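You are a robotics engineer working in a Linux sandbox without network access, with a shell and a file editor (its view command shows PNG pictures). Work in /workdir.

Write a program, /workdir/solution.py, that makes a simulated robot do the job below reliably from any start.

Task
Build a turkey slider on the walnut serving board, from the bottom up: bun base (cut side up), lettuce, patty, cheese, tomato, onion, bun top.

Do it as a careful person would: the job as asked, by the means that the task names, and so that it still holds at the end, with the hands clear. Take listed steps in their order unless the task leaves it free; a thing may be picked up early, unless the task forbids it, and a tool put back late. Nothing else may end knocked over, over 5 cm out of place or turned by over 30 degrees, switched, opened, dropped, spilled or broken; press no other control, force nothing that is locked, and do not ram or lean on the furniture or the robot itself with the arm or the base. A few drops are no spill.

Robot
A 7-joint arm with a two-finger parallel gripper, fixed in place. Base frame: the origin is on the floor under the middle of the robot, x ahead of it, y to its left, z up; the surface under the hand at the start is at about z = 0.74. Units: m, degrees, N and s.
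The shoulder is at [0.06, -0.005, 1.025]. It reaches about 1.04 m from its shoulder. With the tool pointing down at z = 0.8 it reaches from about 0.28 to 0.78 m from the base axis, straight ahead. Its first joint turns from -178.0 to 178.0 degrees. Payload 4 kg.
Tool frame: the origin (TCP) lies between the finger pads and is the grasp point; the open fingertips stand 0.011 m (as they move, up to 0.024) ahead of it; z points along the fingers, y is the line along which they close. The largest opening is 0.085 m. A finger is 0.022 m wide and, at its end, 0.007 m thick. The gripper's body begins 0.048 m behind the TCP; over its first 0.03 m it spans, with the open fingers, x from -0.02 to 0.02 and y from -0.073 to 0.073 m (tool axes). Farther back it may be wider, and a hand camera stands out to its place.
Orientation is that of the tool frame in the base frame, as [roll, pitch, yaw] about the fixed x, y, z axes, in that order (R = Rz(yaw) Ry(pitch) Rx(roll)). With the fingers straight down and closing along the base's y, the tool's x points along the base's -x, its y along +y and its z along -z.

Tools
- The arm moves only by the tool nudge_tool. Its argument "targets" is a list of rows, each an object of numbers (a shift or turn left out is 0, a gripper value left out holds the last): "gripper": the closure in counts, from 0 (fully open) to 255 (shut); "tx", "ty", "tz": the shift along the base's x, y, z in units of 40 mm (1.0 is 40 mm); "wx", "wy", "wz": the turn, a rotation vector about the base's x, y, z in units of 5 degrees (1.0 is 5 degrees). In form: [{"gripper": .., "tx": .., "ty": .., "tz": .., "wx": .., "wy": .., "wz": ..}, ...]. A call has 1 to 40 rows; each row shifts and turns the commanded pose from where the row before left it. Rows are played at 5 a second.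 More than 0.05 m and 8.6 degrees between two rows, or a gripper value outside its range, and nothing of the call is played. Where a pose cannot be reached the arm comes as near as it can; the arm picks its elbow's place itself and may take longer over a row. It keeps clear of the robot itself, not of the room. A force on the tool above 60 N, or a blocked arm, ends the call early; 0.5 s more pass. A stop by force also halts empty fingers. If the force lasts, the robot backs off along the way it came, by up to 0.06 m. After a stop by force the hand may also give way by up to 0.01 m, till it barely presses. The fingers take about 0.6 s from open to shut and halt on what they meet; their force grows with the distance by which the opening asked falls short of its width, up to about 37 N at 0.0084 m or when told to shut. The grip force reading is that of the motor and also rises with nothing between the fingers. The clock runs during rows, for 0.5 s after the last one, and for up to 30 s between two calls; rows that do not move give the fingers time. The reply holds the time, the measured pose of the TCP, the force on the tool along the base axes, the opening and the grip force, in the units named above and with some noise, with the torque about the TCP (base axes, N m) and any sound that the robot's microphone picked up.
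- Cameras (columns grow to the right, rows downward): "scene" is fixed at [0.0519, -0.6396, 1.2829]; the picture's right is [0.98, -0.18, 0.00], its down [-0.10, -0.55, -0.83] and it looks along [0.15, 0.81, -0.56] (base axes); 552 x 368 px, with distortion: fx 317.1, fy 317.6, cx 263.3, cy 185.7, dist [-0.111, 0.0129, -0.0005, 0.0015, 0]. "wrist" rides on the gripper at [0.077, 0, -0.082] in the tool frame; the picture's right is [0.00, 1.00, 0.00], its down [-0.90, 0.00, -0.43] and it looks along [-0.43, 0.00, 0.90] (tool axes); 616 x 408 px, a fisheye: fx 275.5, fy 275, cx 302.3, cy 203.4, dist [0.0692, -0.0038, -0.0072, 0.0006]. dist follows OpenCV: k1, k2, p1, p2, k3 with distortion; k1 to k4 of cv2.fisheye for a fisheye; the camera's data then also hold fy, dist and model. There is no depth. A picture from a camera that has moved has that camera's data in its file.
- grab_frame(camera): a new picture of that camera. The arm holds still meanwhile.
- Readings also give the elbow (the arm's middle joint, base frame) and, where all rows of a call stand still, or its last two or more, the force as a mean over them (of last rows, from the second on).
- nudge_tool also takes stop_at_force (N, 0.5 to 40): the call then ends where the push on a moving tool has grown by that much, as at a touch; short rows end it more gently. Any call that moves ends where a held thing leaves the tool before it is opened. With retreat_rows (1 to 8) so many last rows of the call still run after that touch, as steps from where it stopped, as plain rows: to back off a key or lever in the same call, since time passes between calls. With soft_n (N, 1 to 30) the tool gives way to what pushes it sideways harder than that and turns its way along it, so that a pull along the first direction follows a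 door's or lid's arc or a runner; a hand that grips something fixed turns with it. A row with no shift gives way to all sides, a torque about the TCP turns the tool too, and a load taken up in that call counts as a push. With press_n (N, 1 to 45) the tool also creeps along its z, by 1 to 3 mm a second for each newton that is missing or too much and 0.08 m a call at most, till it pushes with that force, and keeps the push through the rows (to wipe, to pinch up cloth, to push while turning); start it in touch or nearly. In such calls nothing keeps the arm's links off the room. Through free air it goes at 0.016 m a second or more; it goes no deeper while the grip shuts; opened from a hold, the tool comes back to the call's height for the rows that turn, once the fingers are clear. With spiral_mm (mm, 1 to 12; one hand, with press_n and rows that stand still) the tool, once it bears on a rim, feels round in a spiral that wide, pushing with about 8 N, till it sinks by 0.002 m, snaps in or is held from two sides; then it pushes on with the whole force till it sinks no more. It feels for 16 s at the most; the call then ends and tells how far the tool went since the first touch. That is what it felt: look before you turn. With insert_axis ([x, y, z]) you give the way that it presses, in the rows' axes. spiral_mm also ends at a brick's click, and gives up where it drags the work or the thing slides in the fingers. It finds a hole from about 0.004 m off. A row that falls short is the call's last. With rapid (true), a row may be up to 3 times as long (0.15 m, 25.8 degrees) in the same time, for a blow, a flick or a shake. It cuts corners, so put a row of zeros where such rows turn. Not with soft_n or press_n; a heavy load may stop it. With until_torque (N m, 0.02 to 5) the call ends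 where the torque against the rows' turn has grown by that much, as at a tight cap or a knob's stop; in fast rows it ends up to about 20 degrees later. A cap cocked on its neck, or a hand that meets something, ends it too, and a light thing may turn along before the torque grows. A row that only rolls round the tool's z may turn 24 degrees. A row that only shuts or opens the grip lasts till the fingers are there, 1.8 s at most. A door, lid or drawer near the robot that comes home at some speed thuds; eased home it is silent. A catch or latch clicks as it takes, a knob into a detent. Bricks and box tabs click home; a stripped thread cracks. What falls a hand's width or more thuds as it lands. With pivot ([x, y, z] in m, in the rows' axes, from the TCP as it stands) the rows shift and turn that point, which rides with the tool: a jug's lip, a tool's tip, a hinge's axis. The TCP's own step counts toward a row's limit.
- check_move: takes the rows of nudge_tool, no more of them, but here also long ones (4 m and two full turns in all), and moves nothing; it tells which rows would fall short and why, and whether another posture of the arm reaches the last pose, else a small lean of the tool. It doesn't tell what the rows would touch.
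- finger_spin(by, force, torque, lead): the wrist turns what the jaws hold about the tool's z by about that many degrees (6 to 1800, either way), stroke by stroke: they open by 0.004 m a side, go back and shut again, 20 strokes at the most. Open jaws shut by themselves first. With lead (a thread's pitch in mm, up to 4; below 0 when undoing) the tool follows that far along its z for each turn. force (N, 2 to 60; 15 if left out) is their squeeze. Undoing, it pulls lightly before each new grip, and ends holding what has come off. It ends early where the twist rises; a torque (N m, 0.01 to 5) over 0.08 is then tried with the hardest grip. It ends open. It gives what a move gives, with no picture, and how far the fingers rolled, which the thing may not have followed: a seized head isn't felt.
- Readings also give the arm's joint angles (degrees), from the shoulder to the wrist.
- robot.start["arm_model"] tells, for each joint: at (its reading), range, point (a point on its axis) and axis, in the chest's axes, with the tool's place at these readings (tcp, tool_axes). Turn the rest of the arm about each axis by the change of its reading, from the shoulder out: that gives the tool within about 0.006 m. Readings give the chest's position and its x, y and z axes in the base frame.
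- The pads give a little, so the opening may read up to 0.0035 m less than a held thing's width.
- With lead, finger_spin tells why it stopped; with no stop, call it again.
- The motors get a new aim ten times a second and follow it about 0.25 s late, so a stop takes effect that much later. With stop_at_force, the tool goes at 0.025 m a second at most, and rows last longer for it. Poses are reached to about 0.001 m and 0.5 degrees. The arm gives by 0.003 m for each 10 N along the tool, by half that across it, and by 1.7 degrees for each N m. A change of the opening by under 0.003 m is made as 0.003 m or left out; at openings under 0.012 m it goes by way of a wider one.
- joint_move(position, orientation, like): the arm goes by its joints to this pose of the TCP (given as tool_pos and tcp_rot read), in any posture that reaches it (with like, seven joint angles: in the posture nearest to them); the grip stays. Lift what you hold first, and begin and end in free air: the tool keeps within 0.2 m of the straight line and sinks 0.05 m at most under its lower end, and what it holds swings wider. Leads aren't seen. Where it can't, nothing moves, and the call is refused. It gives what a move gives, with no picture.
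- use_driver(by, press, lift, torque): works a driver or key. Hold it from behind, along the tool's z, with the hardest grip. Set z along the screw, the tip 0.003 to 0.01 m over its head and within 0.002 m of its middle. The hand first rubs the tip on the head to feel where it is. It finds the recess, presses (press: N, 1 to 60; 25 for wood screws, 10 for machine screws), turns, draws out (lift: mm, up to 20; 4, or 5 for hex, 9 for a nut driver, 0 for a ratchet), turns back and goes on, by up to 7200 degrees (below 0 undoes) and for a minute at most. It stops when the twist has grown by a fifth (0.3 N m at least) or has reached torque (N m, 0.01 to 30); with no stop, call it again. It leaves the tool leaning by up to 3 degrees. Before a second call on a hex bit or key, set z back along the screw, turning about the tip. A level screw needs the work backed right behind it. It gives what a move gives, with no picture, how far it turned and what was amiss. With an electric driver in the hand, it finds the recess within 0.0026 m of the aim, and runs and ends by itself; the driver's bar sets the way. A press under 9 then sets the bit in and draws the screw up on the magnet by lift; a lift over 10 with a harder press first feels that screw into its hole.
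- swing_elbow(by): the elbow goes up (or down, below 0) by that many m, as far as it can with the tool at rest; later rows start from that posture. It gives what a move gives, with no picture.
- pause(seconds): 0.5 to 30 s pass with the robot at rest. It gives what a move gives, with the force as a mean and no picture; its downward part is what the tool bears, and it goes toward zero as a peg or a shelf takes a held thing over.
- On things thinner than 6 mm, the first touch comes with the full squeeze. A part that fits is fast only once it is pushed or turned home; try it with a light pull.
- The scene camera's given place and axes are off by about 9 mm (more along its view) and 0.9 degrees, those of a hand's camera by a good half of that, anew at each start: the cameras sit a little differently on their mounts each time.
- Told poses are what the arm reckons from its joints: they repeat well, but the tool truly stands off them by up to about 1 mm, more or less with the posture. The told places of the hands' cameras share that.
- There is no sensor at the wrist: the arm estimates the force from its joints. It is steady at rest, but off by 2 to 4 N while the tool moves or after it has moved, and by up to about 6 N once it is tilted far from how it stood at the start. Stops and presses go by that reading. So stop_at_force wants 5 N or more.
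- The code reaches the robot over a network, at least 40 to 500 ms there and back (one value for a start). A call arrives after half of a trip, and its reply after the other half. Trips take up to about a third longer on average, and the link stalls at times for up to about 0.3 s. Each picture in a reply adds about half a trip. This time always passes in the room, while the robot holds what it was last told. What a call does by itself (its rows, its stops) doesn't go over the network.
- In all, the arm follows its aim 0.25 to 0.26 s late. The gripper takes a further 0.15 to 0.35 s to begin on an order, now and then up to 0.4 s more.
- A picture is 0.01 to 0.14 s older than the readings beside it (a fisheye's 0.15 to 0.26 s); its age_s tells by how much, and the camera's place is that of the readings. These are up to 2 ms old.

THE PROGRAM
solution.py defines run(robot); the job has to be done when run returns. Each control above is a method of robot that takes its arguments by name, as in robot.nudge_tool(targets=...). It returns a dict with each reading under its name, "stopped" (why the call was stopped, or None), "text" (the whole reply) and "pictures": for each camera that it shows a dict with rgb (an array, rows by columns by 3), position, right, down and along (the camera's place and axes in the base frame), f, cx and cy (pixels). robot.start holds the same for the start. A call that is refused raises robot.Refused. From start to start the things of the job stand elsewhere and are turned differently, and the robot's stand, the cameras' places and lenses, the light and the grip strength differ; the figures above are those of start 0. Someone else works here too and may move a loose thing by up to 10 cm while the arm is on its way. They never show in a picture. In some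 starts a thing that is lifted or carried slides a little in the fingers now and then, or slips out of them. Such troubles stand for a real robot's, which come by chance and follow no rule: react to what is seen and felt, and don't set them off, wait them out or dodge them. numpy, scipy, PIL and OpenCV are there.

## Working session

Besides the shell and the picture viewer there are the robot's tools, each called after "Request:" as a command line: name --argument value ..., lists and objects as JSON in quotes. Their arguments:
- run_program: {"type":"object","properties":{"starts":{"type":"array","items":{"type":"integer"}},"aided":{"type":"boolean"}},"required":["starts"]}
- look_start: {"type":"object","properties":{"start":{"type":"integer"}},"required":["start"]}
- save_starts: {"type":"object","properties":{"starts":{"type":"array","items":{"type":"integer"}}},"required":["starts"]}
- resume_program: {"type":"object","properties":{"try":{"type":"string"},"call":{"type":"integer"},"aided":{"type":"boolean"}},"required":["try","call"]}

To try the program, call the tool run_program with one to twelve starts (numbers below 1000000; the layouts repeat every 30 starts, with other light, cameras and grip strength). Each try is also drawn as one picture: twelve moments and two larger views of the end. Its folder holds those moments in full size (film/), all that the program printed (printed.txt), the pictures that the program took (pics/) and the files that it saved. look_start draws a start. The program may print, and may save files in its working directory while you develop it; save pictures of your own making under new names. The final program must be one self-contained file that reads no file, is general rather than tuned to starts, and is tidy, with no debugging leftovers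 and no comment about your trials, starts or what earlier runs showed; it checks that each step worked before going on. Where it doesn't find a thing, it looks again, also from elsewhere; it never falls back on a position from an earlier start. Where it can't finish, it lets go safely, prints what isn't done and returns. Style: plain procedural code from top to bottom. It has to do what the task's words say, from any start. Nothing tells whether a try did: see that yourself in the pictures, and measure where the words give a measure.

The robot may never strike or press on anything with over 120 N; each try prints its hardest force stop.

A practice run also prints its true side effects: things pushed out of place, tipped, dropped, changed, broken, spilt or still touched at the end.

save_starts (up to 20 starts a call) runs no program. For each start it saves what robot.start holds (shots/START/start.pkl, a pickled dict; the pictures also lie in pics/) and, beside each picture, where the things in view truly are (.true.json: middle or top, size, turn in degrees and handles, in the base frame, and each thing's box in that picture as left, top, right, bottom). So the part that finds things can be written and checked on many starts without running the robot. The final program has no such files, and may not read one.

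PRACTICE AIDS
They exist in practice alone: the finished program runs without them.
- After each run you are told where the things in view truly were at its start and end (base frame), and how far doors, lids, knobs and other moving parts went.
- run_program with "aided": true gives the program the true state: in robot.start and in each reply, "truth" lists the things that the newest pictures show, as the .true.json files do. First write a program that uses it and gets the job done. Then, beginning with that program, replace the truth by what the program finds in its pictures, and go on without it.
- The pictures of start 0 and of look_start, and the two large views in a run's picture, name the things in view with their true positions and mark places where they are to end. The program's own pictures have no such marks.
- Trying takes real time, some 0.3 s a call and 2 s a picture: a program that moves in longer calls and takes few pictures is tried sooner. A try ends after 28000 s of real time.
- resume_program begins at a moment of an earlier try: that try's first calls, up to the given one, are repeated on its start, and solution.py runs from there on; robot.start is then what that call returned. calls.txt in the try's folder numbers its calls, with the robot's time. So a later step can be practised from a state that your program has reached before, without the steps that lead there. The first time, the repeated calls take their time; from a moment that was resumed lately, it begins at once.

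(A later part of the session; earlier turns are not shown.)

View /workdir/dev/o_0.png

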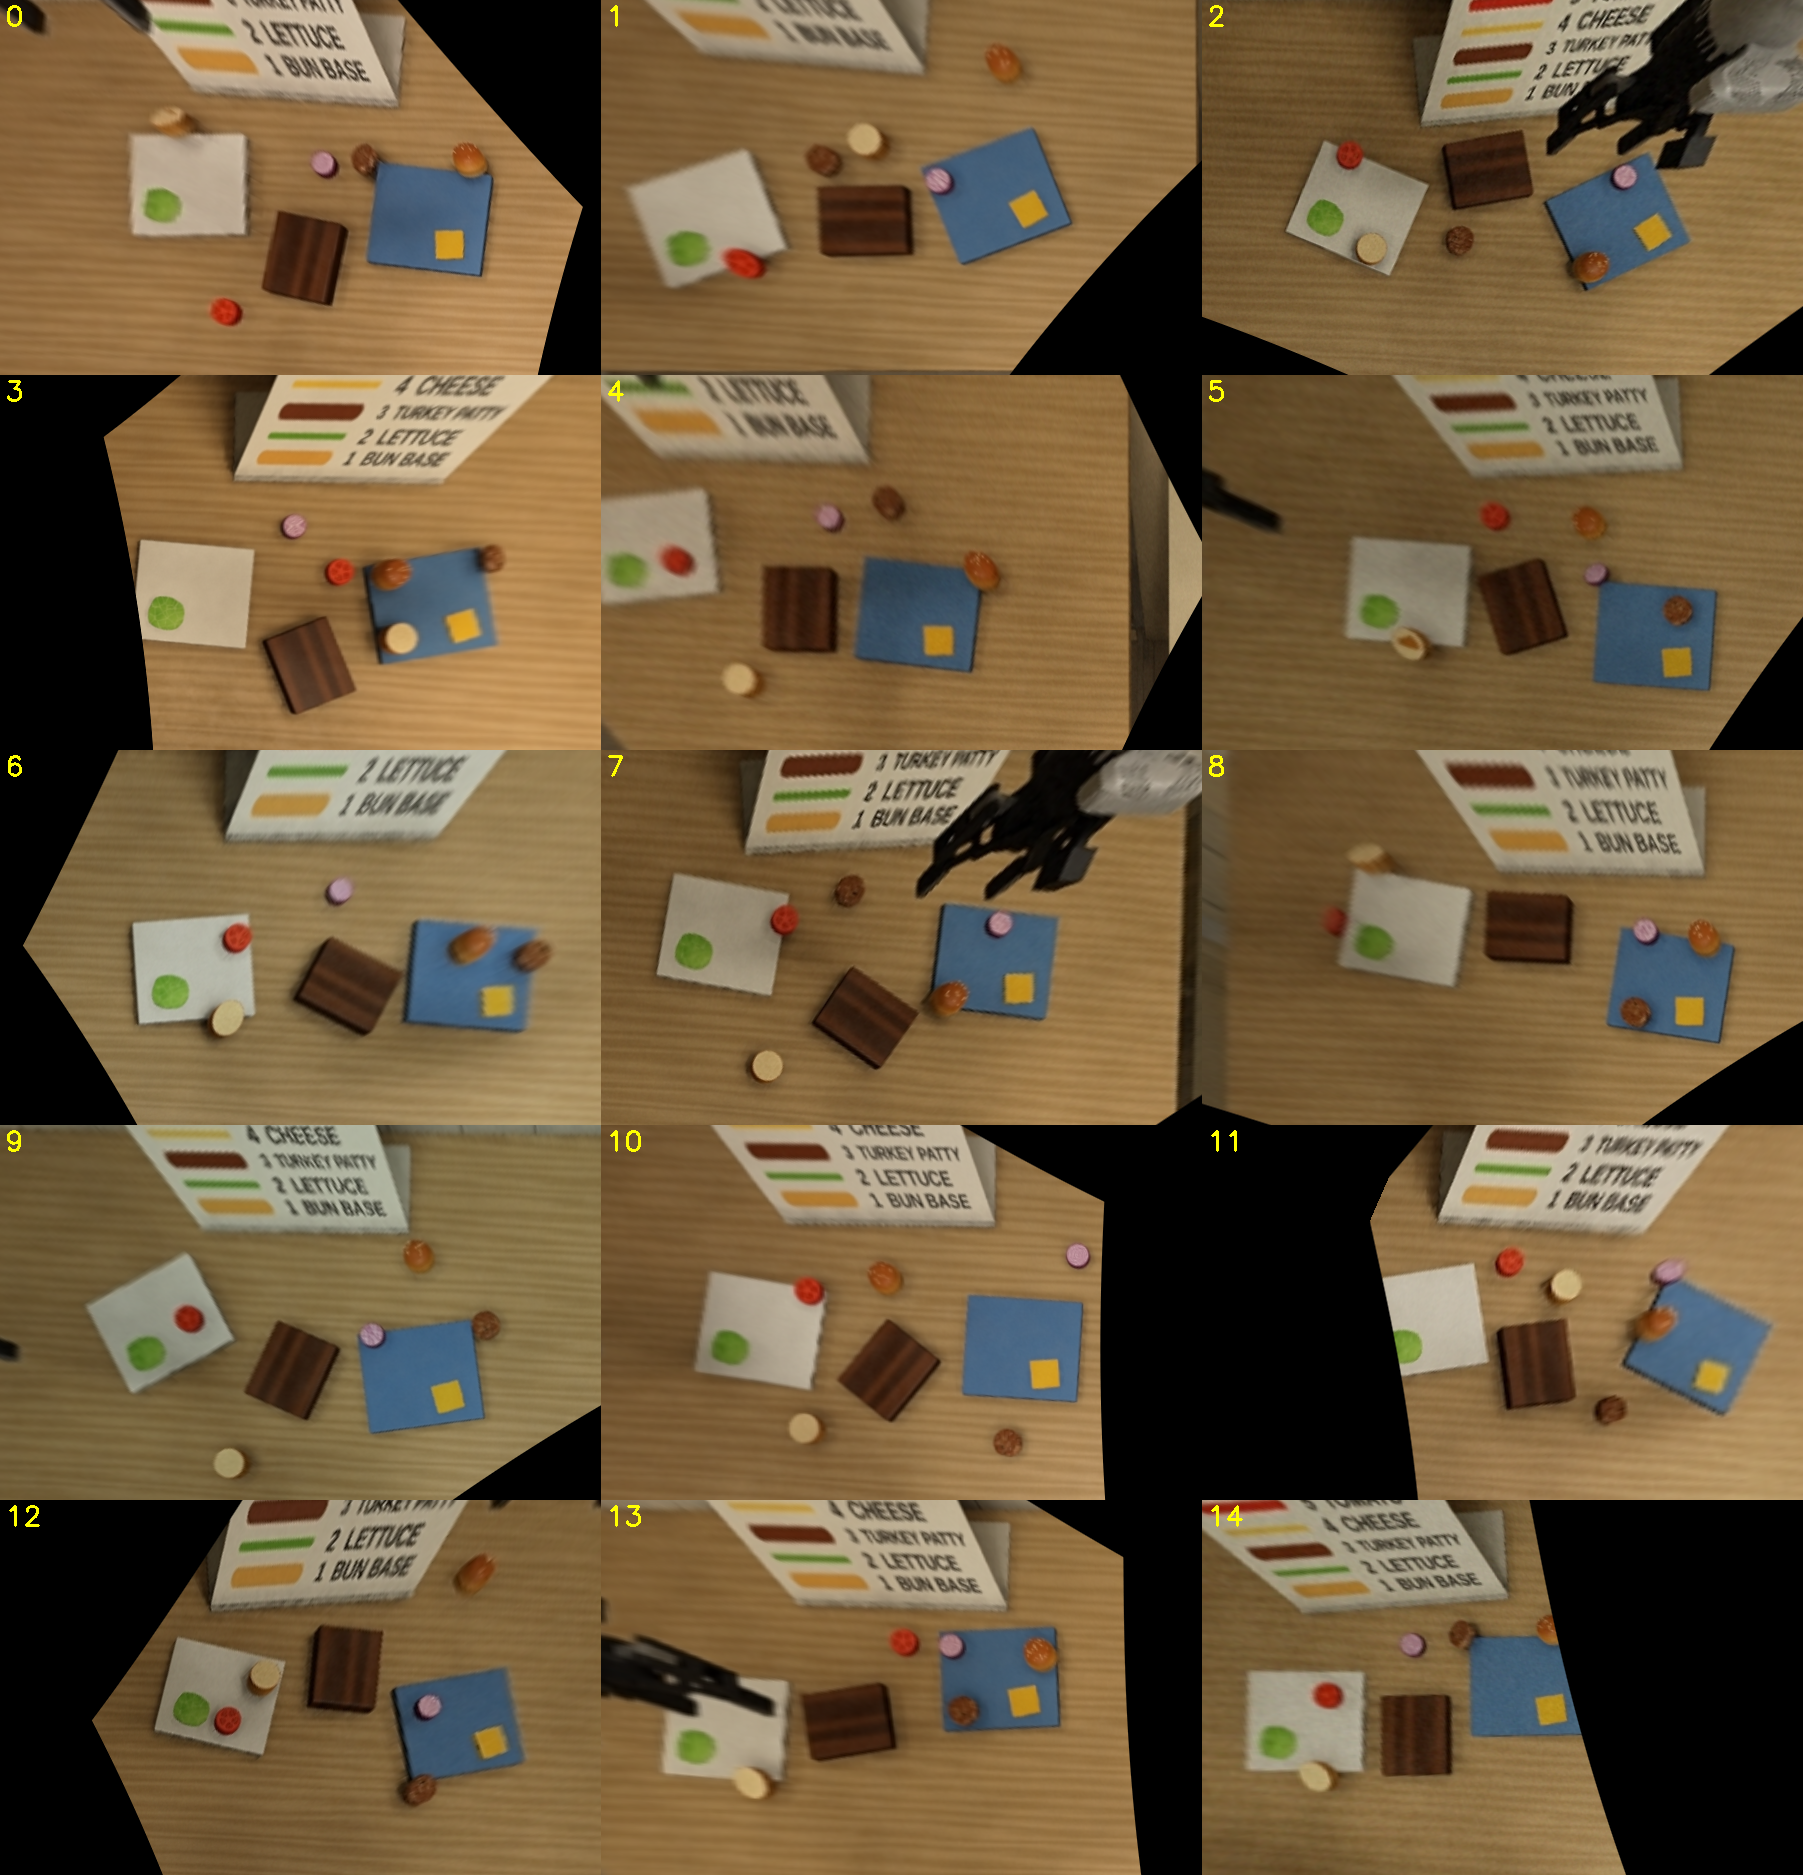

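View /workdir/dev/o_15.png

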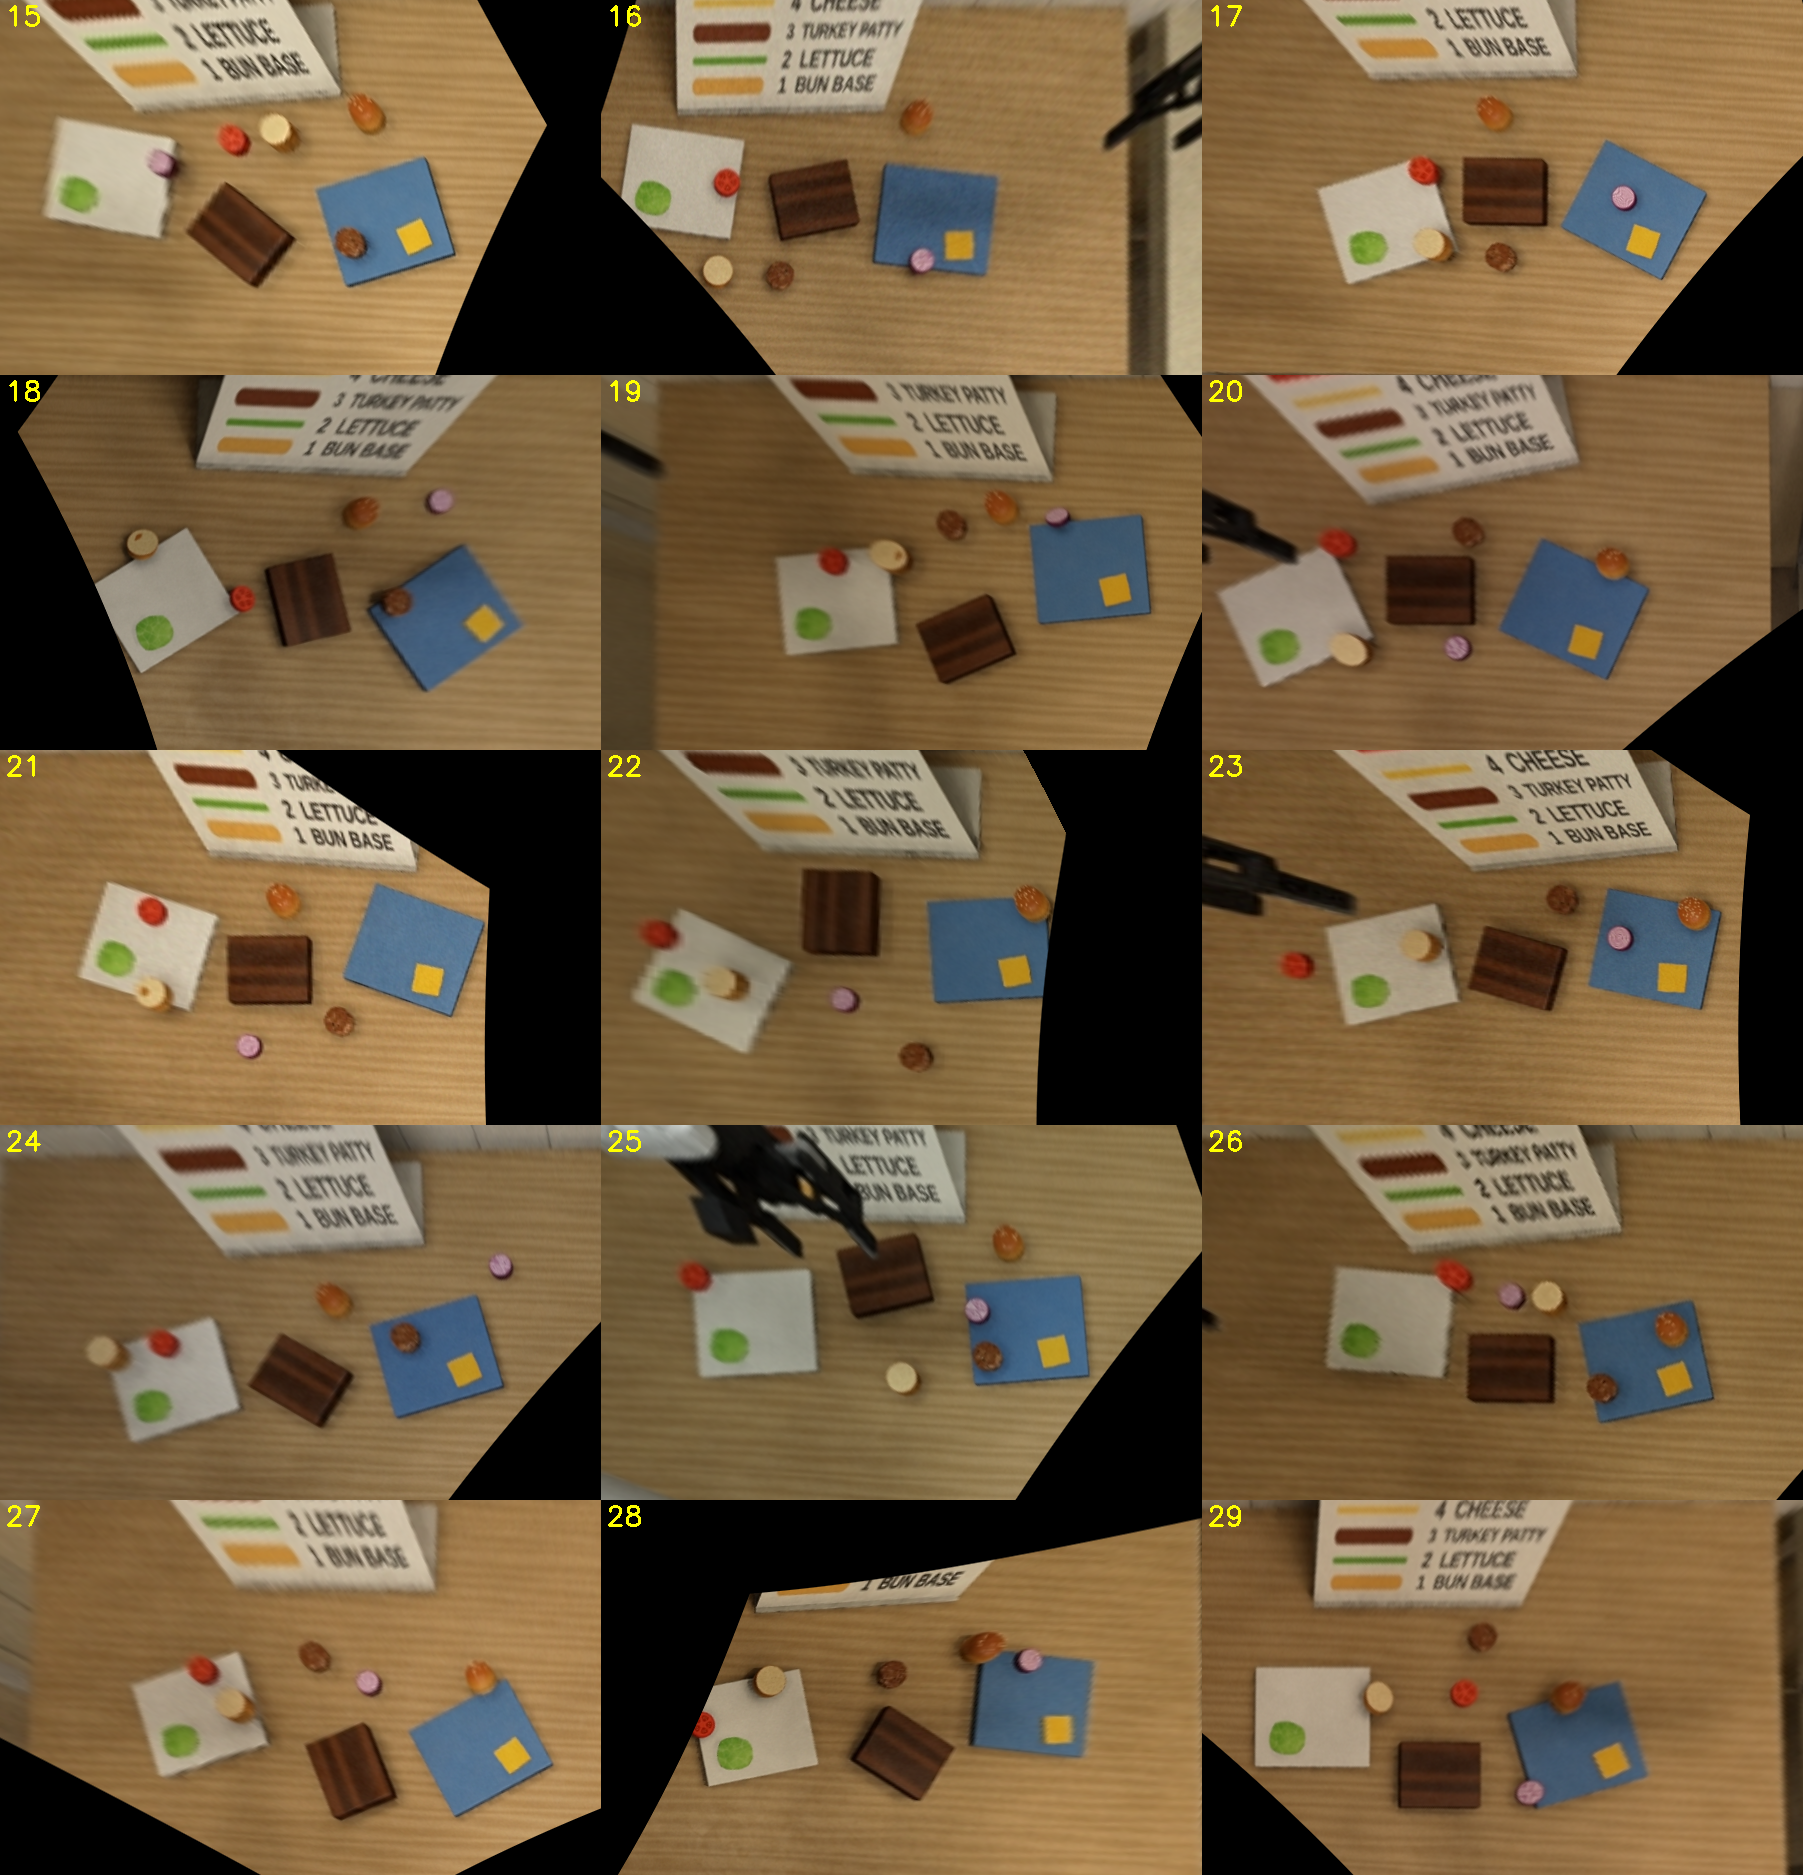

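```bash
cd /workdir; cat > dev/lib0.py <<'E'
import numpy as np, cv2
from scipy.spatial.transform import Rotation as Rot
S={}
def note(r,tag=''):
    S['r']=r
    if r.get('truth'):
        for t in r['truth'] if isinstance(r['truth'],list) else r['truth']['things']: S.setdefault('T',{})[t['name']]=t
    if tag: print(tag,'t',r['clock'],r['tool_pos'],r['tcp_rot'],'F',r['wrist_force'],'w',r['grip_width'],'ff',r['finger_force'],r['stopped'],list(r.get('pictures',{})))
    return r
def pose():
    r=S['r']; return np.array(r['tool_pos']),Rot.from_euler('xyz',r['tcp_rot'],degrees=True)
def down(yaw=0,tilt=0):
    return Rot.from_euler('z',yaw,degrees=True)*Rot.from_euler('y',-tilt,degrees=True)*Rot.from_matrix(np.diag([-1.,1,-1]))
def go(robot,p,R=None,g=None,step=0.03,tag='',hold=1,**kw):
    p0,R0=pose()
    d=np.array(p)-p0; w=np.zeros(3) if R is None else (R*R0.inv()).as_rotvec(degrees=True)
    n=int(max(1,np.ceil(np.linalg.norm(d)/step),np.ceil(np.linalg.norm(w)/7)))
    row=dict(zip(['tx','ty','tz','wx','wy','wz'],[float(v) for v in list(d/n/0.04)+list(w/n/5)]))
    if g is not None: row['gripper']=g
    return note(robot.nudge_tool(targets=[row]*n+[{'tx':0}]*hold,**kw),tag)
def grip(robot,g,tag='',n=3,**kw):
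    return note(robot.nudge_tool(targets=[{'gripper':g}]*n,**kw),tag)
def snap(robot,cam='wrist'):
    r=robot.grab_frame(camera=cam); note(r); return r['pictures'][cam]
def tip(w): return 0.011+np.sqrt(0.0575**2-(0.037-(0.085-w)/2)**2)-0.044
def show(n):
    t=S['T'][n]; print('   ',{k:v for k,v in t.items() if k not in('box',)})
E
cat dev/lib0.py > solution.py; cat >> solution.py <<'E'
def run(robot):
    note(robot.start,'start'); print(type(robot.start['truth']))
    B=np.array(S['T']['walnut serving board']['centre'])
    r=go(robot,[0.45,0.1,1.0],down(),tag='mid'); print(r['text'], r.keys())
    for g in range(20,256,20): grip(robot,g,f'g{g}',n=2)
    for name,off in (('lettuce leaf',0.03),('cheese slice',-0.035)):
        c=np.array(S['T'][name]['centre'])
        go(robot,[c[0],c[1],0.85],down(),g=160,tag='above'); snap(robot)
        go(robot,[c[0],c[1],0.785],down(),tag='near')
        r=go(robot,[c[0],c[1],0.765],down(),step=0.002,tag='touch',stop_at_force=5); print(r['text'])
        note(robot.pause(seconds=0.5),'pause')
        snap(robot)
        grip(robot,200,'g200');snap(robot)
        grip(robot,230,'g230');snap(robot)
        grip(robot,255,'g255');snap(robot); show(name)
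        go(robot,[c[0],c[1],0.85],down(),step=0.01,tag='lift');snap(robot);snap(robot,'scene');show(name)
        go(robot,[B[0],B[1]+off,0.85],down(),tag='over');snap(robot);show(name)
        go(robot,[B[0],B[1]+off,0.785],down(),step=0.01,tag='low');snap(robot);show(name)
        grip(robot,120,'open');snap(robot);show(name)
        go(robot,[B[0],B[1]+off,0.85],down(),step=0.01,tag='up');snap(robot);show(name)
E
```

```text
(no output)
```

Request:
run_program --starts '[10]' --aided true

```text
start 10: the program crashed; ended at 23 s after 15 calls; force stops 0; side effects: none; picture: runs/004_start10/film.png
truly, at the start (base frame, m): bun base middle [0.387, 0.222, 0.749]; lettuce leaf middle [0.547, 0.376, 0.75], its own corners [[0.532, 0.411, 0.751], [0.514, 0.358, 0.751], [0.562, 0.342, 0.751], [0.581, 0.394, 0.751]], 100% lying open; fried turkey patty middle [0.363, -0.174, 0.747]; cheese slice middle [0.501, -0.248, 0.75], its own corners [[0.472, -0.223, 0.75], [0.476, -0.277, 0.75], [0.53, -0.273, 0.75], [0.526, -0.218, 0.75]], 100% lying open; tomato slice middle [0.658, 0.216, 0.753]; red onion slice middle [0.741, -0.31, 0.744]; bun top middle [0.689, 0.071, 0.752]; walnut serving board middle [0.505, 0.063, 0.748], turned -39.0 degrees; prep board middle [0.584, 0.319, 0.744], turned -99.0 degrees
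truly, at the end (base frame, m): bun base middle [0.387, 0.222, 0.749]; lettuce leaf middle [0.547, 0.376, 0.75], its own corners [[0.532, 0.411, 0.751], [0.514, 0.358, 0.751], [0.562, 0.342, 0.751], [0.581, 0.394, 0.751]], 100% lying open; fried turkey patty middle [0.363, -0.174, 0.747]; cheese slice middle [0.501, -0.248, 0.75], its own corners [[0.472, -0.223, 0.75], [0.476, -0.277, 0.75], [0.53, -0.273, 0.75], [0.526, -0.218, 0.75]], 100% lying open; tomato slice middle [0.658, 0.216, 0.753]; red onion slice middle [0.741, -0.31, 0.744]; bun top middle [0.689, 0.071, 0.752]; walnut serving board middle [0.505, 0.063, 0.748], turned -39.0 degrees; prep board middle [0.584, 0.319, 0.744], turned -99.0 degrees
[-1.3, 1.2, 0.4]
ft_torque: [-0.3, 0.07, 0.11]
grip_width: 0.0853
finger_force: 0.1
joint angles: [6.9, 15.8, -9.2, 97.0, 2.7, 67.4, 163.2]
elbow: [0.1739, 0.0082, 1.4301]
joints allow a turn about the tool's z of: [360.0, -10.0]
chest position: [0.0001, -0.0, 1.0247]
chest axes: [[1.0, 0.0, 0.0], [0.0, 1.0, 0.0], [0.0, 0.0, 1.0]] dict_keys(['stopped', 'text', 'clock', 'tool_pos', 'tcp_rot', 'wrist_force', 'ft_torque', 'grip_width', 'finger_force', 'joint angles', 'elbow', "joints allow a turn about the tool's z of", 'chest position', 'chest axes', 'truth', 'pictures'])
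g20 t 3.9 [0.4495, 0.0993, 1.0] [180.0, 0.0, -179.9] F [-1.4, 1.1, 0.3] w 0.078 ff 0.0 None []
g40 t 5.6 [0.4495, 0.0993, 1.0] [180.0, 0.0, -179.9] F [-1.3, 1.1, 0.0] w 0.0721 ff 0.0 None []
g60 t 7.0 [0.4495, 0.0993, 1.0] [180.0, 0.0, -179.9] F [-1.4, 1.1, 0.2] w 0.0652 ff 0.1 None []
g80 t 8.3 [0.4495, 0.0993, 1.0] [180.0, 0.0, -179.9] F [-1.2, 1.1, 0.1] w 0.058 ff 0.0 None []
g100 t 9.6 [0.4495, 0.0993, 1.0] [180.0, 0.0, -179.9] F [-1.4, 1.0, 0.2] w 0.052 ff 0.0 None []
g120 t 11.0 [0.4495, 0.0993, 1.0] [180.0, 0.0, -179.9] F [-1.2, 1.0, 0.1] w 0.0452 ff 0.1 None []
g140 t 12.7 [0.4495, 0.0993, 1.0] [180.0, 0.0, -179.9] F [-1.3, 1.1, 0.0] w 0.038 ff 0.0 None []
g160 t 13.9 [0.4495, 0.0993, 1.0] [180.0, 0.0, -179.9] F [-1.2, 1.0, 0.2] w 0.032 ff 0.0 None []
g180 t 15.4 [0.4495, 0.0993, 1.0] [180.0, 0.0, -179.9] F [-1.3, 1.1, 0.1] w 0.0252 ff 0.1 None []
g200 t 16.6 [0.4495, 0.0993, 1.0] [180.0, 0.0, -179.9] F [-1.3, 1.2, 0.2] w 0.018 ff 0.1 None []
g220 t 18.1 [0.4495, 0.0993, 1.0] [180.0, 0.0, -179.9] F [-1.3, 1.1, 0.2] w 0.0112 ff 0.0 None []
g240 t 19.4 [0.4495, 0.0993, 1.0] [180.0, 0.0, -179.9] F [-1.3, 1.1, 0.0] w 0.0044 ff 0.1 None []
above t 22.4 [0.5477, 0.3769, 0.8495] [-179.9, 0.0, -179.9] F [-0.6, -0.7, 0.5] w 0.0316 ff 0.2 None []
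Traceback (most recent call last):
  File "solution.py", line 36, in run
    go(robot,[c[0],c[1],0.785],down(),tag='near')
    ~~^^^^^^^^^^^^^^^^^^^^^^^^^^^^^^^^^^^^^^^^^^^
  File "solution.py", line 15, in go
    p0,R0=pose()
          ~~~~^^
  File "solution.py", line 11, in pose
    r=S['r']; return np.array(r['tool_pos']),Rot.from_euler('xyz',r['tcp_rot'],degrees=True)
                              ~^^^^^^^^^^^^
KeyError: 'tool_pos'
```

```bash
cd /workdir; sed -i "s/^    S\['r'\]=r$/    if 'tool_pos' in r: S['r']=r/" dev/lib0.py
cat dev/lib0.py > solution.py; cat >> solution.py <<'E'
def run(robot):
    note(robot.start,'start')
    B=np.array(S['T']['walnut serving board']['centre'])
    r=go(robot,[0.45,0.1,1.0],down(),tag='mid')
    for name,off in (('lettuce leaf',0.03),('cheese slice',-0.035)):
        c=np.array(S['T'][name]['centre'])
        go(robot,[c[0],c[1],0.85],down(),g=160,tag='above'); snap(robot)
        go(robot,[c[0],c[1],0.785],down(),tag='near')
        r=go(robot,[c[0],c[1],0.765],down(),step=0.002,tag='touch',stop_at_force=5); print(r['text'])
        note(robot.pause(seconds=0.5),'pause')
        snap(robot)
        grip(robot,200,'g200');snap(robot)
        grip(robot,230,'g230');snap(robot)
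        grip(robot,255,'g255');snap(robot); show(name)
        go(robot,[c[0],c[1],0.85],down(),step=0.01,tag='lift');snap(robot);snap(robot,'scene');show(name)
        go(robot,[B[0],B[1]+off,0.85],down(),tag='over');snap(robot);show(name)
        go(robot,[B[0],B[1]+off,0.785],down(),step=0.01,tag='low');snap(robot);show(name)
        grip(robot,120,'open');snap(robot);show(name)
        go(robot,[B[0],B[1]+off,0.85],down(),step=0.01,tag='up');snap(robot);show(name)
E
```

```text
(no output)
```

Request:
run_program --starts '[10]' --aided true

```text
start 10: the program ran to its end; ended at 62 s after 47 calls; force stops 0; side effects: none; picture: runs/005_start10/film.png
truly, at the start (base frame, m): bun base middle [0.387, 0.222, 0.749]; lettuce leaf middle [0.547, 0.376, 0.75], its own corners [[0.532, 0.411, 0.751], [0.514, 0.358, 0.751], [0.562, 0.342, 0.751], [0.581, 0.394, 0.751]], 100% lying open; fried turkey patty middle [0.363, -0.174, 0.747]; cheese slice middle [0.501, -0.248, 0.75], its own corners [[0.472, -0.223, 0.75], [0.476, -0.277, 0.75], [0.53, -0.273, 0.75], [0.526, -0.218, 0.75]], 100% lying open; tomato slice middle [0.658, 0.216, 0.753]; red onion slice middle [0.741, -0.31, 0.744]; bun top middle [0.689, 0.071, 0.752]; walnut serving board middle [0.505, 0.063, 0.748], turned -39.0 degrees; prep board middle [0.584, 0.319, 0.744], turned -99.0 degrees
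truly, at the end (base frame, m): bun base middle [0.387, 0.222, 0.749]; lettuce leaf middle [0.504, 0.093, 0.759], its own corners [[0.478, 0.117, 0.757], [0.479, 0.069, 0.757], [0.529, 0.07, 0.757], [0.53, 0.117, 0.757]], 100% lying open; fried turkey patty middle [0.363, -0.174, 0.747]; cheese slice middle [0.501, -0.248, 0.75], its own corners [[0.471, -0.224, 0.75], [0.477, -0.277, 0.75], [0.53, -0.273, 0.75], [0.525, -0.218, 0.75]], 100% lying open; tomato slice middle [0.658, 0.216, 0.753]; red onion slice middle [0.741, -0.31, 0.744]; bun top middle [0.689, 0.071, 0.752]; walnut serving board middle [0.505, 0.063, 0.748], turned -39.0 degrees; prep board middle [0.553, -0.201, 0.744], turned -93.0 degrees; prep board middle [0.584, 0.319, 0.744], turned -99.0 degrees; recipe card middle [0.891, 0.067, 0.873], turned -90.0 degrees
[-179.9, 0.0, -179.8] F [-1.4, -0.3, 2.2] w 0.0072 ff 0.3 None []
g255 t 48.8 [0.5012, -0.2481, 0.7751] [-179.9, 0.0, -179.8] F [-1.3, -0.6, 1.5] w 0.0 ff 12.4 None []
    {'name': 'cheese slice', 'centre': [0.501, -0.248, 0.75], 'corners': [[0.53, -0.273, 0.75], [0.525, -0.218, 0.75], [0.471, -0.224, 0.75], [0.477, -0.277, 0.75]], 'top_z': 0.75, 'own_corners': [[0.471, -0.224, 0.75], [0.477, -0.277, 0.75], [0.53, -0.273, 0.75], [0.525, -0.218, 0.75]], 'lies_open': 1.0}
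lift t 51.5 [0.5015, -0.2484, 0.8501] [179.8, 0.1, 179.9] F [-0.7, 1.2, -1.6] w 0.0 ff 12.3 None []
    {'name': 'cheese slice', 'centre': [0.501, -0.248, 0.75], 'corners': [[0.53, -0.273, 0.75], [0.525, -0.218, 0.75], [0.471, -0.224, 0.75], [0.477, -0.277, 0.75]], 'top_z': 0.75, 'own_corners': [[0.471, -0.224, 0.75], [0.477, -0.277, 0.75], [0.53, -0.273, 0.75], [0.525, -0.218, 0.75]], 'lies_open': 1.0}
over t 54.8 [0.505, 0.0275, 0.85] [180.0, 0.1, 179.8] F [-0.4, -0.2, 0.5] w 0.0 ff 12.3 None []
    {'name': 'cheese slice', 'centre': [0.501, -0.248, 0.75], 'corners': [[0.53, -0.273, 0.75], [0.525, -0.218, 0.75], [0.471, -0.224, 0.75], [0.477, -0.277, 0.75]], 'top_z': 0.75, 'own_corners': [[0.471, -0.224, 0.75], [0.477, -0.277, 0.75], [0.53, -0.273, 0.75], [0.525, -0.218, 0.75]], 'lies_open': 1.0}
low t 57.4 [0.505, 0.0282, 0.7844] [179.9, 0.1, 179.9] F [0.7, 1.2, 0.4] w 0.0 ff 11.7 None []
    {'name': 'cheese slice', 'centre': [0.501, -0.248, 0.75], 'corners': [[0.53, -0.273, 0.75], [0.525, -0.218, 0.75], [0.471, -0.224, 0.75], [0.477, -0.277, 0.75]], 'top_z': 0.75, 'own_corners': [[0.471, -0.224, 0.75], [0.477, -0.277, 0.75], [0.53, -0.273, 0.75], [0.525, -0.218, 0.75]], 'lies_open': 1.0}
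open t 59.3 [0.5049, 0.0282, 0.7844] [179.9, 0.1, 179.9] F [0.7, 1.2, 0.4] w 0.0448 ff 0.1 None []
    {'name': 'cheese slice', 'centre': [0.501, -0.248, 0.75], 'corners': [[0.53, -0.273, 0.75], [0.525, -0.218, 0.75], [0.471, -0.224, 0.75], [0.477, -0.277, 0.75]], 'top_z': 0.75, 'own_corners': [[0.471, -0.224, 0.75], [0.477, -0.277, 0.75], [0.53, -0.273, 0.75], [0.525, -0.218, 0.75]], 'lies_open': 1.0}
up t 61.8 [0.5048, 0.0281, 0.8508] [179.9, -0.3, -179.7] F [0.0, 0.1, -1.7] w 0.0448 ff 0.0 None []
    {'name': 'cheese slice', 'centre': [0.501, -0.248, 0.75], 'corners': [[0.53, -0.273, 0.75], [0.525, -0.218, 0.75], [0.471, -0.224, 0.75], [0.477, -0.277, 0.75]], 'top_z': 0.75, 'own_corners': [[0.471, -0.224, 0.75], [0.477, -0.277, 0.75], [0.53, -0.273, 0.75], [0.525, -0.218, 0.75]], 'lies_open': 1.0}
```

```bash
cd /workdir; ls runs/*/ | tail -20; cat $(ls -d runs/* | tail -1)/printed.txt | cut -c1-420
```

```text
runs/002_start1/:
pics

runs/004_start10/:
calls.txt
film
film.png
pics
printed.txt
solution.py

runs/005_start10/:
calls.txt
film
film.png
pics
printed.txt
solution.py
start t 0.0 [0.4386, 0.3213, 0.984] [180.0, 0.0, -179.9] F [0.0, 0.0, 0.0] w 0.0853 ff 0.1 None ['scene', 'wrist']
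mid t 2.5 [0.4495, 0.0989, 1.0] [180.0, 0.0, -179.9] F [-1.3, 1.2, 0.4] w 0.0853 ff 0.1 None []
above t 5.5 [0.5472, 0.3769, 0.85] [-180.0, 0.1, 179.9] F [0.6, 0.6, -0.3] w 0.0316 ff 0.0 None []
near t 7.2 [0.5468, 0.3755, 0.7852] [179.9, 0.0, 179.9] F [-2.3, -1.5, 1.8] w 0.0316 ff 0.0 None []
touch t 9.9 [0.5474, 0.376, 0.7743] [179.9, 0.0, 179.9] F [-0.4, -1.6, 0.9] w 0.0316 ff 0.2 stopped in row 10: the force on the tool changed by as much as was asked; the commanded pose now lies on the row's line, as far along as the tool got []
clock: 9.9
tool_pos: [0.5474, 0.376, 0.7743]
tcp_rot: [179.9, 0.0, 179.9]
wrist_force: [-0.4, -1.6, 0.9]
ft_torque: [0.09, 0.13, -0.13]
grip_width: 0.0316
finger_force: 0.2
joint angles: [34.5, 57.1, -6.6, 66.1, 6.6, 57.0, 138.3]
elbow: [0.354, 0.195, 1.2539]
joints allow a turn about the tool's z of: [350.0, -60.0]
chest position: [0.0001, -0.0, 1.0247]
chest axes: [[1.0, 0.0, 0.0], [0.0, 1.0, 0.0], [0.0, 0.0, 1.0]]
stopped in row 10: the force on the tool changed by as much as was asked; the commanded pose now lies on the row's line, as far along as the tool got
pause t 11.1 [0.5475, 0.3761, 0.7744] [179.9, 0.1, 179.9] F [-0.2, -1.5, 0.4] w 0.0316 ff 0.2 None []
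g200 t 13.2 [0.5475, 0.3762, 0.7752] [179.9, 0.1, 179.9] F [-0.2, -1.5, 2.4] w 0.0168 ff 0.7 None []
g230 t 15.1 [0.5475, 0.3763, 0.7752] [179.9, 0.1, 179.9] F [-0.2, -1.5, 2.5] w 0.0076 ff 0.9 None []
g255 t 17.0 [0.5475, 0.3763, 0.7751] [179.9, 0.1, -180.0] F [-0.2, -1.4, 2.4] w 0.0024 ff 24.9 None []
    {'name': 'lettuce leaf', 'centre': [0.547, 0.376, 0.752], 'corners': [[0.568, 0.355, 0.75], [0.574, 0.397, 0.75], [0.52, 0.392, 0.75], [0.522, 0.356, 0.751]], 'top_z': 0.759, 'own_corners': [[0.525, 0.398, 0.75], [0.522, 0.356, 0.751], [0.568, 0.355, 0.75], [0.574, 0.397, 0.75]], 'lies_open': 0.82}
lift t 19.7 [0.5468, 0.3761, 0.8494] [-180.0, 0.0, -180.0] F [-0.3, 0.0, 0.6] w 0.0024 ff 24.8 None []
    {'name': 'lettuce leaf', 'centre': [0.547, 0.376, 0.819], 'corners': [[0.579, 0.372, 0.833], [0.573, 0.395, 0.816], [0.518, 0.385, 0.821], [0.521, 0.358, 0.818]], 'top_z': 0.833, 'own_corners': [[0.523, 0.387, 0.807], [0.521, 0.358, 0.818], [0.569, 0.364, 0.808], [0.573, 0.395, 0.816]], 'lies_open': 0.63}
over t 23.0 [0.5044, 0.093, 0.85] [-179.7, -0.1, -179.9] F [0.4, -0.1, 0.3] w 0.0024 ff 24.8 None []
    {'name': 'lettuce leaf', 'centre': [0.504, 0.092, 0.819], 'corners': [[0.536, 0.089, 0.833], [0.53, 0.112, 0.817], [0.475, 0.102, 0.822], [0.478, 0.074, 0.818]], 'top_z': 0.834, 'own_corners': [[0.48, 0.104, 0.807], [0.478, 0.074, 0.818], [0.526, 0.081, 0.808], [0.53, 0.112, 0.817]], 'lies_open': 0.65}
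low t 25.5 [0.5054, 0.0926, 0.7852] [179.7, -0.1, -179.8] F [-1.3, 0.0, 2.1] w 0.0024 ff 25.6 None []
    {'name': 'lettuce leaf', 'centre': [0.505, 0.093, 0.76], 'corners': [[0.526, 0.072, 0.758], [0.532, 0.112, 0.757], [0.482, 0.114, 0.757], [0.478, 0.074, 0.757]], 'top_z': 0.77, 'own_corners': [[0.482, 0.114, 0.757], [0.478, 0.074, 0.757], [0.526, 0.072, 0.758], [0.532, 0.112, 0.757]], 'lies_open': 0.84}
open t 27.4 [0.5054, 0.0926, 0.7852] [179.7, -0.1, -179.8] F [-1.2, 0.0, 1.7] w 0.0452 ff 0.1 None []
    {'name': 'lettuce leaf', 'centre': [0.504, 0.093, 0.759], 'corners': [[0.529, 0.07, 0.757], [0.53, 0.117, 0.757], [0.478, 0.117, 0.757], [0.479, 0.069, 0.757]], 'top_z': 0.766, 'own_corners': [[0.478, 0.117, 0.757], [0.479, 0.069, 0.757], [0.529, 0.07, 0.757], [0.53, 0.117, 0.757]], 'lies_open': 1.0}
up t 29.8 [0.5046, 0.0937, 0.8503] [-179.8, 0.0, 179.6] F [0.0, 0.0, 0.1] w 0.0452 ff 0.0 None []
    {'name': 'lettuce leaf', 'centre': [0.504, 0.093, 0.759], 'corners': [[0.529, 0.07, 0.757], [0.53, 0.117, 0.757], [0.478, 0.117, 0.757], [0.479, 0.069, 0.757]], 'top_z': 0.766, 'own_corners': [[0.478, 0.117, 0.757], [0.479, 0.069, 0.757], [0.529, 0.07, 0.757], [0.53, 0.117, 0.757]], 'lies_open': 1.0}
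above t 33.3 [0.5011, -0.2486, 0.8497] [180.0, 0.0, -179.9] F [-1.3, 0.8, 0.0] w 0.0312 ff 0.1 None []
near t 35.0 [0.5007, -0.2472, 0.7848] [-179.9, 0.0, -179.8] F [-0.6, 0.2, 1.3] w 0.0312 ff 0.0 None []
touch t 37.4 [0.5008, -0.2483, 0.7749] [-179.9, 0.0, -179.8] F [-1.2, -0.4, 0.9] w 0.0312 ff 0.0 stopped in row 9: the force on the tool changed by as much as was asked; the commanded pose now lies on the row's line, as far along as the tool got []
clock: 37.4
tool_pos: [0.5008, -0.2483, 0.7749]
tcp_rot: [-179.9, 0.0, -179.8]
wrist_force: [-1.2, -0.4, 0.9]
ft_torque: [-0.08, 0.1, 0.1]
grip_width: 0.0312
finger_force: 0.0
joint angles: [-58.5, 58.6, -52.8, 92.2, 53.7, 57.6, 168.1]
elbow: [0.2399, -0.3081, 1.2491]
joints allow a turn about the tool's z of: [360.0, -10.0]
chest position: [0.0001, -0.0, 1.0247]
chest axes: [[1.0, 0.0, 0.0], [0.0, 1.0, 0.0], [0.0, 0.0, 1.0]]
stopped in row 9: the force on the tool changed by as much as was asked; the commanded pose now lies on the row's line, as far along as the tool got
pause t 38.5 [0.5008, -0.2483, 0.7749] [-179.9, 0.0, -179.8] F [-1.2, -0.4, 0.7] w 0.0312 ff 0.1 None []
g200 t 40.6 [0.5011, -0.2481, 0.7754] [-179.9, 0.0, -179.8] F [-1.4, -0.6, 1.8] w 0.0176 ff 0.6 None []
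g230 t 42.5 [0.5012, -0.2481, 0.7755] [-179.9, 0.0, -179.8] F [-1.4, -0.3, 2.2] w 0.0072 ff 0.3 None []
g255 t 48.8 [0.5012, -0.2481, 0.7751] [-179.9, 0.0, -179.8] F [-1.3, -0.6, 1.5] w 0.0 ff 12.4 None []
    {'name': 'cheese slice', 'centre': [0.501, -0.248, 0.75], 'corners': [[0.53, -0.273, 0.75], [0.525, -0.218, 0.75], [0.471, -0.224, 0.75], [0.477, -0.277, 0.75]], 'top_z': 0.75, 'own_corners': [[0.471, -0.224, 0.75], [0.477, -0.277, 0.75], [0.53, -0.273, 0.75], [0.525, -0.218, 0.75]], 'lies_open': 1.0}
lift t 51.5 [0.5015, -0.2484, 0.8501] [179.8, 0.1, 179.9] F [-0.7, 1.2, -1.6] w 0.0 ff 12.3 None []
    {'name': 'cheese slice', 'centre': [0.501, -0.248, 0.75], 'corners': [[0.53, -0.273, 0.75], [0.525, -0.218, 0.75], [0.471, -0.224, 0.75], [0.477, -0.277, 0.75]], 'top_z': 0.75, 'own_corners': [[0.471, -0.224, 0.75], [0.477, -0.277, 0.75], [0.53, -0.273, 0.75], [0.525, -0.218, 0.75]], 'lies_open': 1.0}
over t 54.8 [0.505, 0.0275, 0.85] [180.0, 0.1, 179.8] F [-0.4, -0.2, 0.5] w 0.0 ff 12.3 None []
    {'name': 'cheese slice', 'centre': [0.501, -0.248, 0.75], 'corners': [[0.53, -0.273, 0.75], [0.525, -0.218, 0.75], [0.471, -0.224, 0.75], [0.477, -0.277, 0.75]], 'top_z': 0.75, 'own_corners': [[0.471, -0.224, 0.75], [0.477, -0.277, 0.75], [0.53, -0.273, 0.75], [0.525, -0.218, 0.75]], 'lies_open': 1.0}
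low t 57.4 [0.505, 0.0282, 0.7844] [179.9, 0.1, 179.9] F [0.7, 1.2, 0.4] w 0.0 ff 11.7 None []
    {'name': 'cheese slice', 'centre': [0.501, -0.248, 0.75], 'corners': [[0.53, -0.273, 0.75], [0.525, -0.218, 0.75], [0.471, -0.224, 0.75], [0.477, -0.277, 0.75]], 'top_z': 0.75, 'own_corners': [[0.471, -0.224, 0.75], [0.477, -0.277, 0.75], [0.53, -0.273, 0.75], [0.525, -0.218, 0.75]], 'lies_open': 1.0}
open t 59.3 [0.5049, 0.0282, 0.7844] [179.9, 0.1, 179.9] F [0.7, 1.2, 0.4] w 0.0448 ff 0.1 None []
    {'name': 'cheese slice', 'centre': [0.501, -0.248, 0.75], 'corners': [[0.53, -0.273, 0.75], [0.525, -0.218, 0.75], [0.471, -0.224, 0.75], [0.477, -0.277, 0.75]], 'top_z': 0.75, 'own_corners': [[0.471, -0.224, 0.75], [0.477, -0.277, 0.75], [0.53, -0.273, 0.75], [0.525, -0.218, 0.75]], 'lies_open': 1.0}
up t 61.8 [0.5048, 0.0281, 0.8508] [179.9, -0.3, -179.7] F [0.0, 0.1, -1.7] w 0.0448 ff 0.0 None []
    {'name': 'cheese slice', 'centre': [0.501, -0.248, 0.75], 'corners': [[0.53, -0.273, 0.75], [0.525, -0.218, 0.75], [0.471, -0.224, 0.75], [0.477, -0.277, 0.75]], 'top_z': 0.75, 'own_corners': [[0.471, -0.224, 0.75], [0.477, -0.277, 0.75], [0.53, -0.273, 0.75], [0.525, -0.218, 0.75]], 'lies_open': 1.0}
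```

```bash
cd /workdir; cat > dev/sheet.py <<'E'
import sys,glob,cv2,numpy as np,os
# usage: sheet.py run out idx... [--crop x0 y0 x1 y1] [--s scale] [--c cols]
a=sys.argv[1:]; run=a[0]; crop=None; s=1; cols=4; idx=[]; i=1
while i<len(a):
    if a[i]=='--crop': crop=list(map(int,a[i+1:i+5])); i+=5
    elif a[i]=='--s': s=float(a[i+1]); i+=2
    elif a[i]=='--c': cols=int(a[i+1]); i+=2
    else: idx.append(a[i]); i+=1
fs=sorted(glob.glob(glob.glob(f'runs/{run}*')[0]+'/pics/*.png'))
sel=[]
for k in idx:
    if ':' in k: p,q=k.split(':'); sel+=fs[int(p):int(q)]
    else: sel.append(fs[int(k)])
ims=[]
for f in sel:
    im=cv2.imread(f); im=np.pad(im,((0,408-im.shape[0]),(0,616-im.shape[1]),(0,0)))
    if crop: im=im[crop[1]:crop[3],crop[0]:crop[2]]
    im=cv2.resize(im,None,fx=s,fy=s,interpolation=cv2.INTER_AREA if s<1 else cv2.INTER_CUBIC)
    cv2.putText(im,f'{fs.index(f)} '+os.path.basename(f)[:-4],(3,14),0,0.5,(0,255,255),1); ims.append(im)
while len(ims)%cols: ims.append(ims[0]*0)
cv2.imwrite('dev/s.png',np.vstack([np.hstack(ims[i:i+cols]) for i in range(0,len(ims),cols)])); print(len(fs))
E
python3 dev/sheet.py 005 2:18 --crop 130 120 480 380
```

```text
24
```

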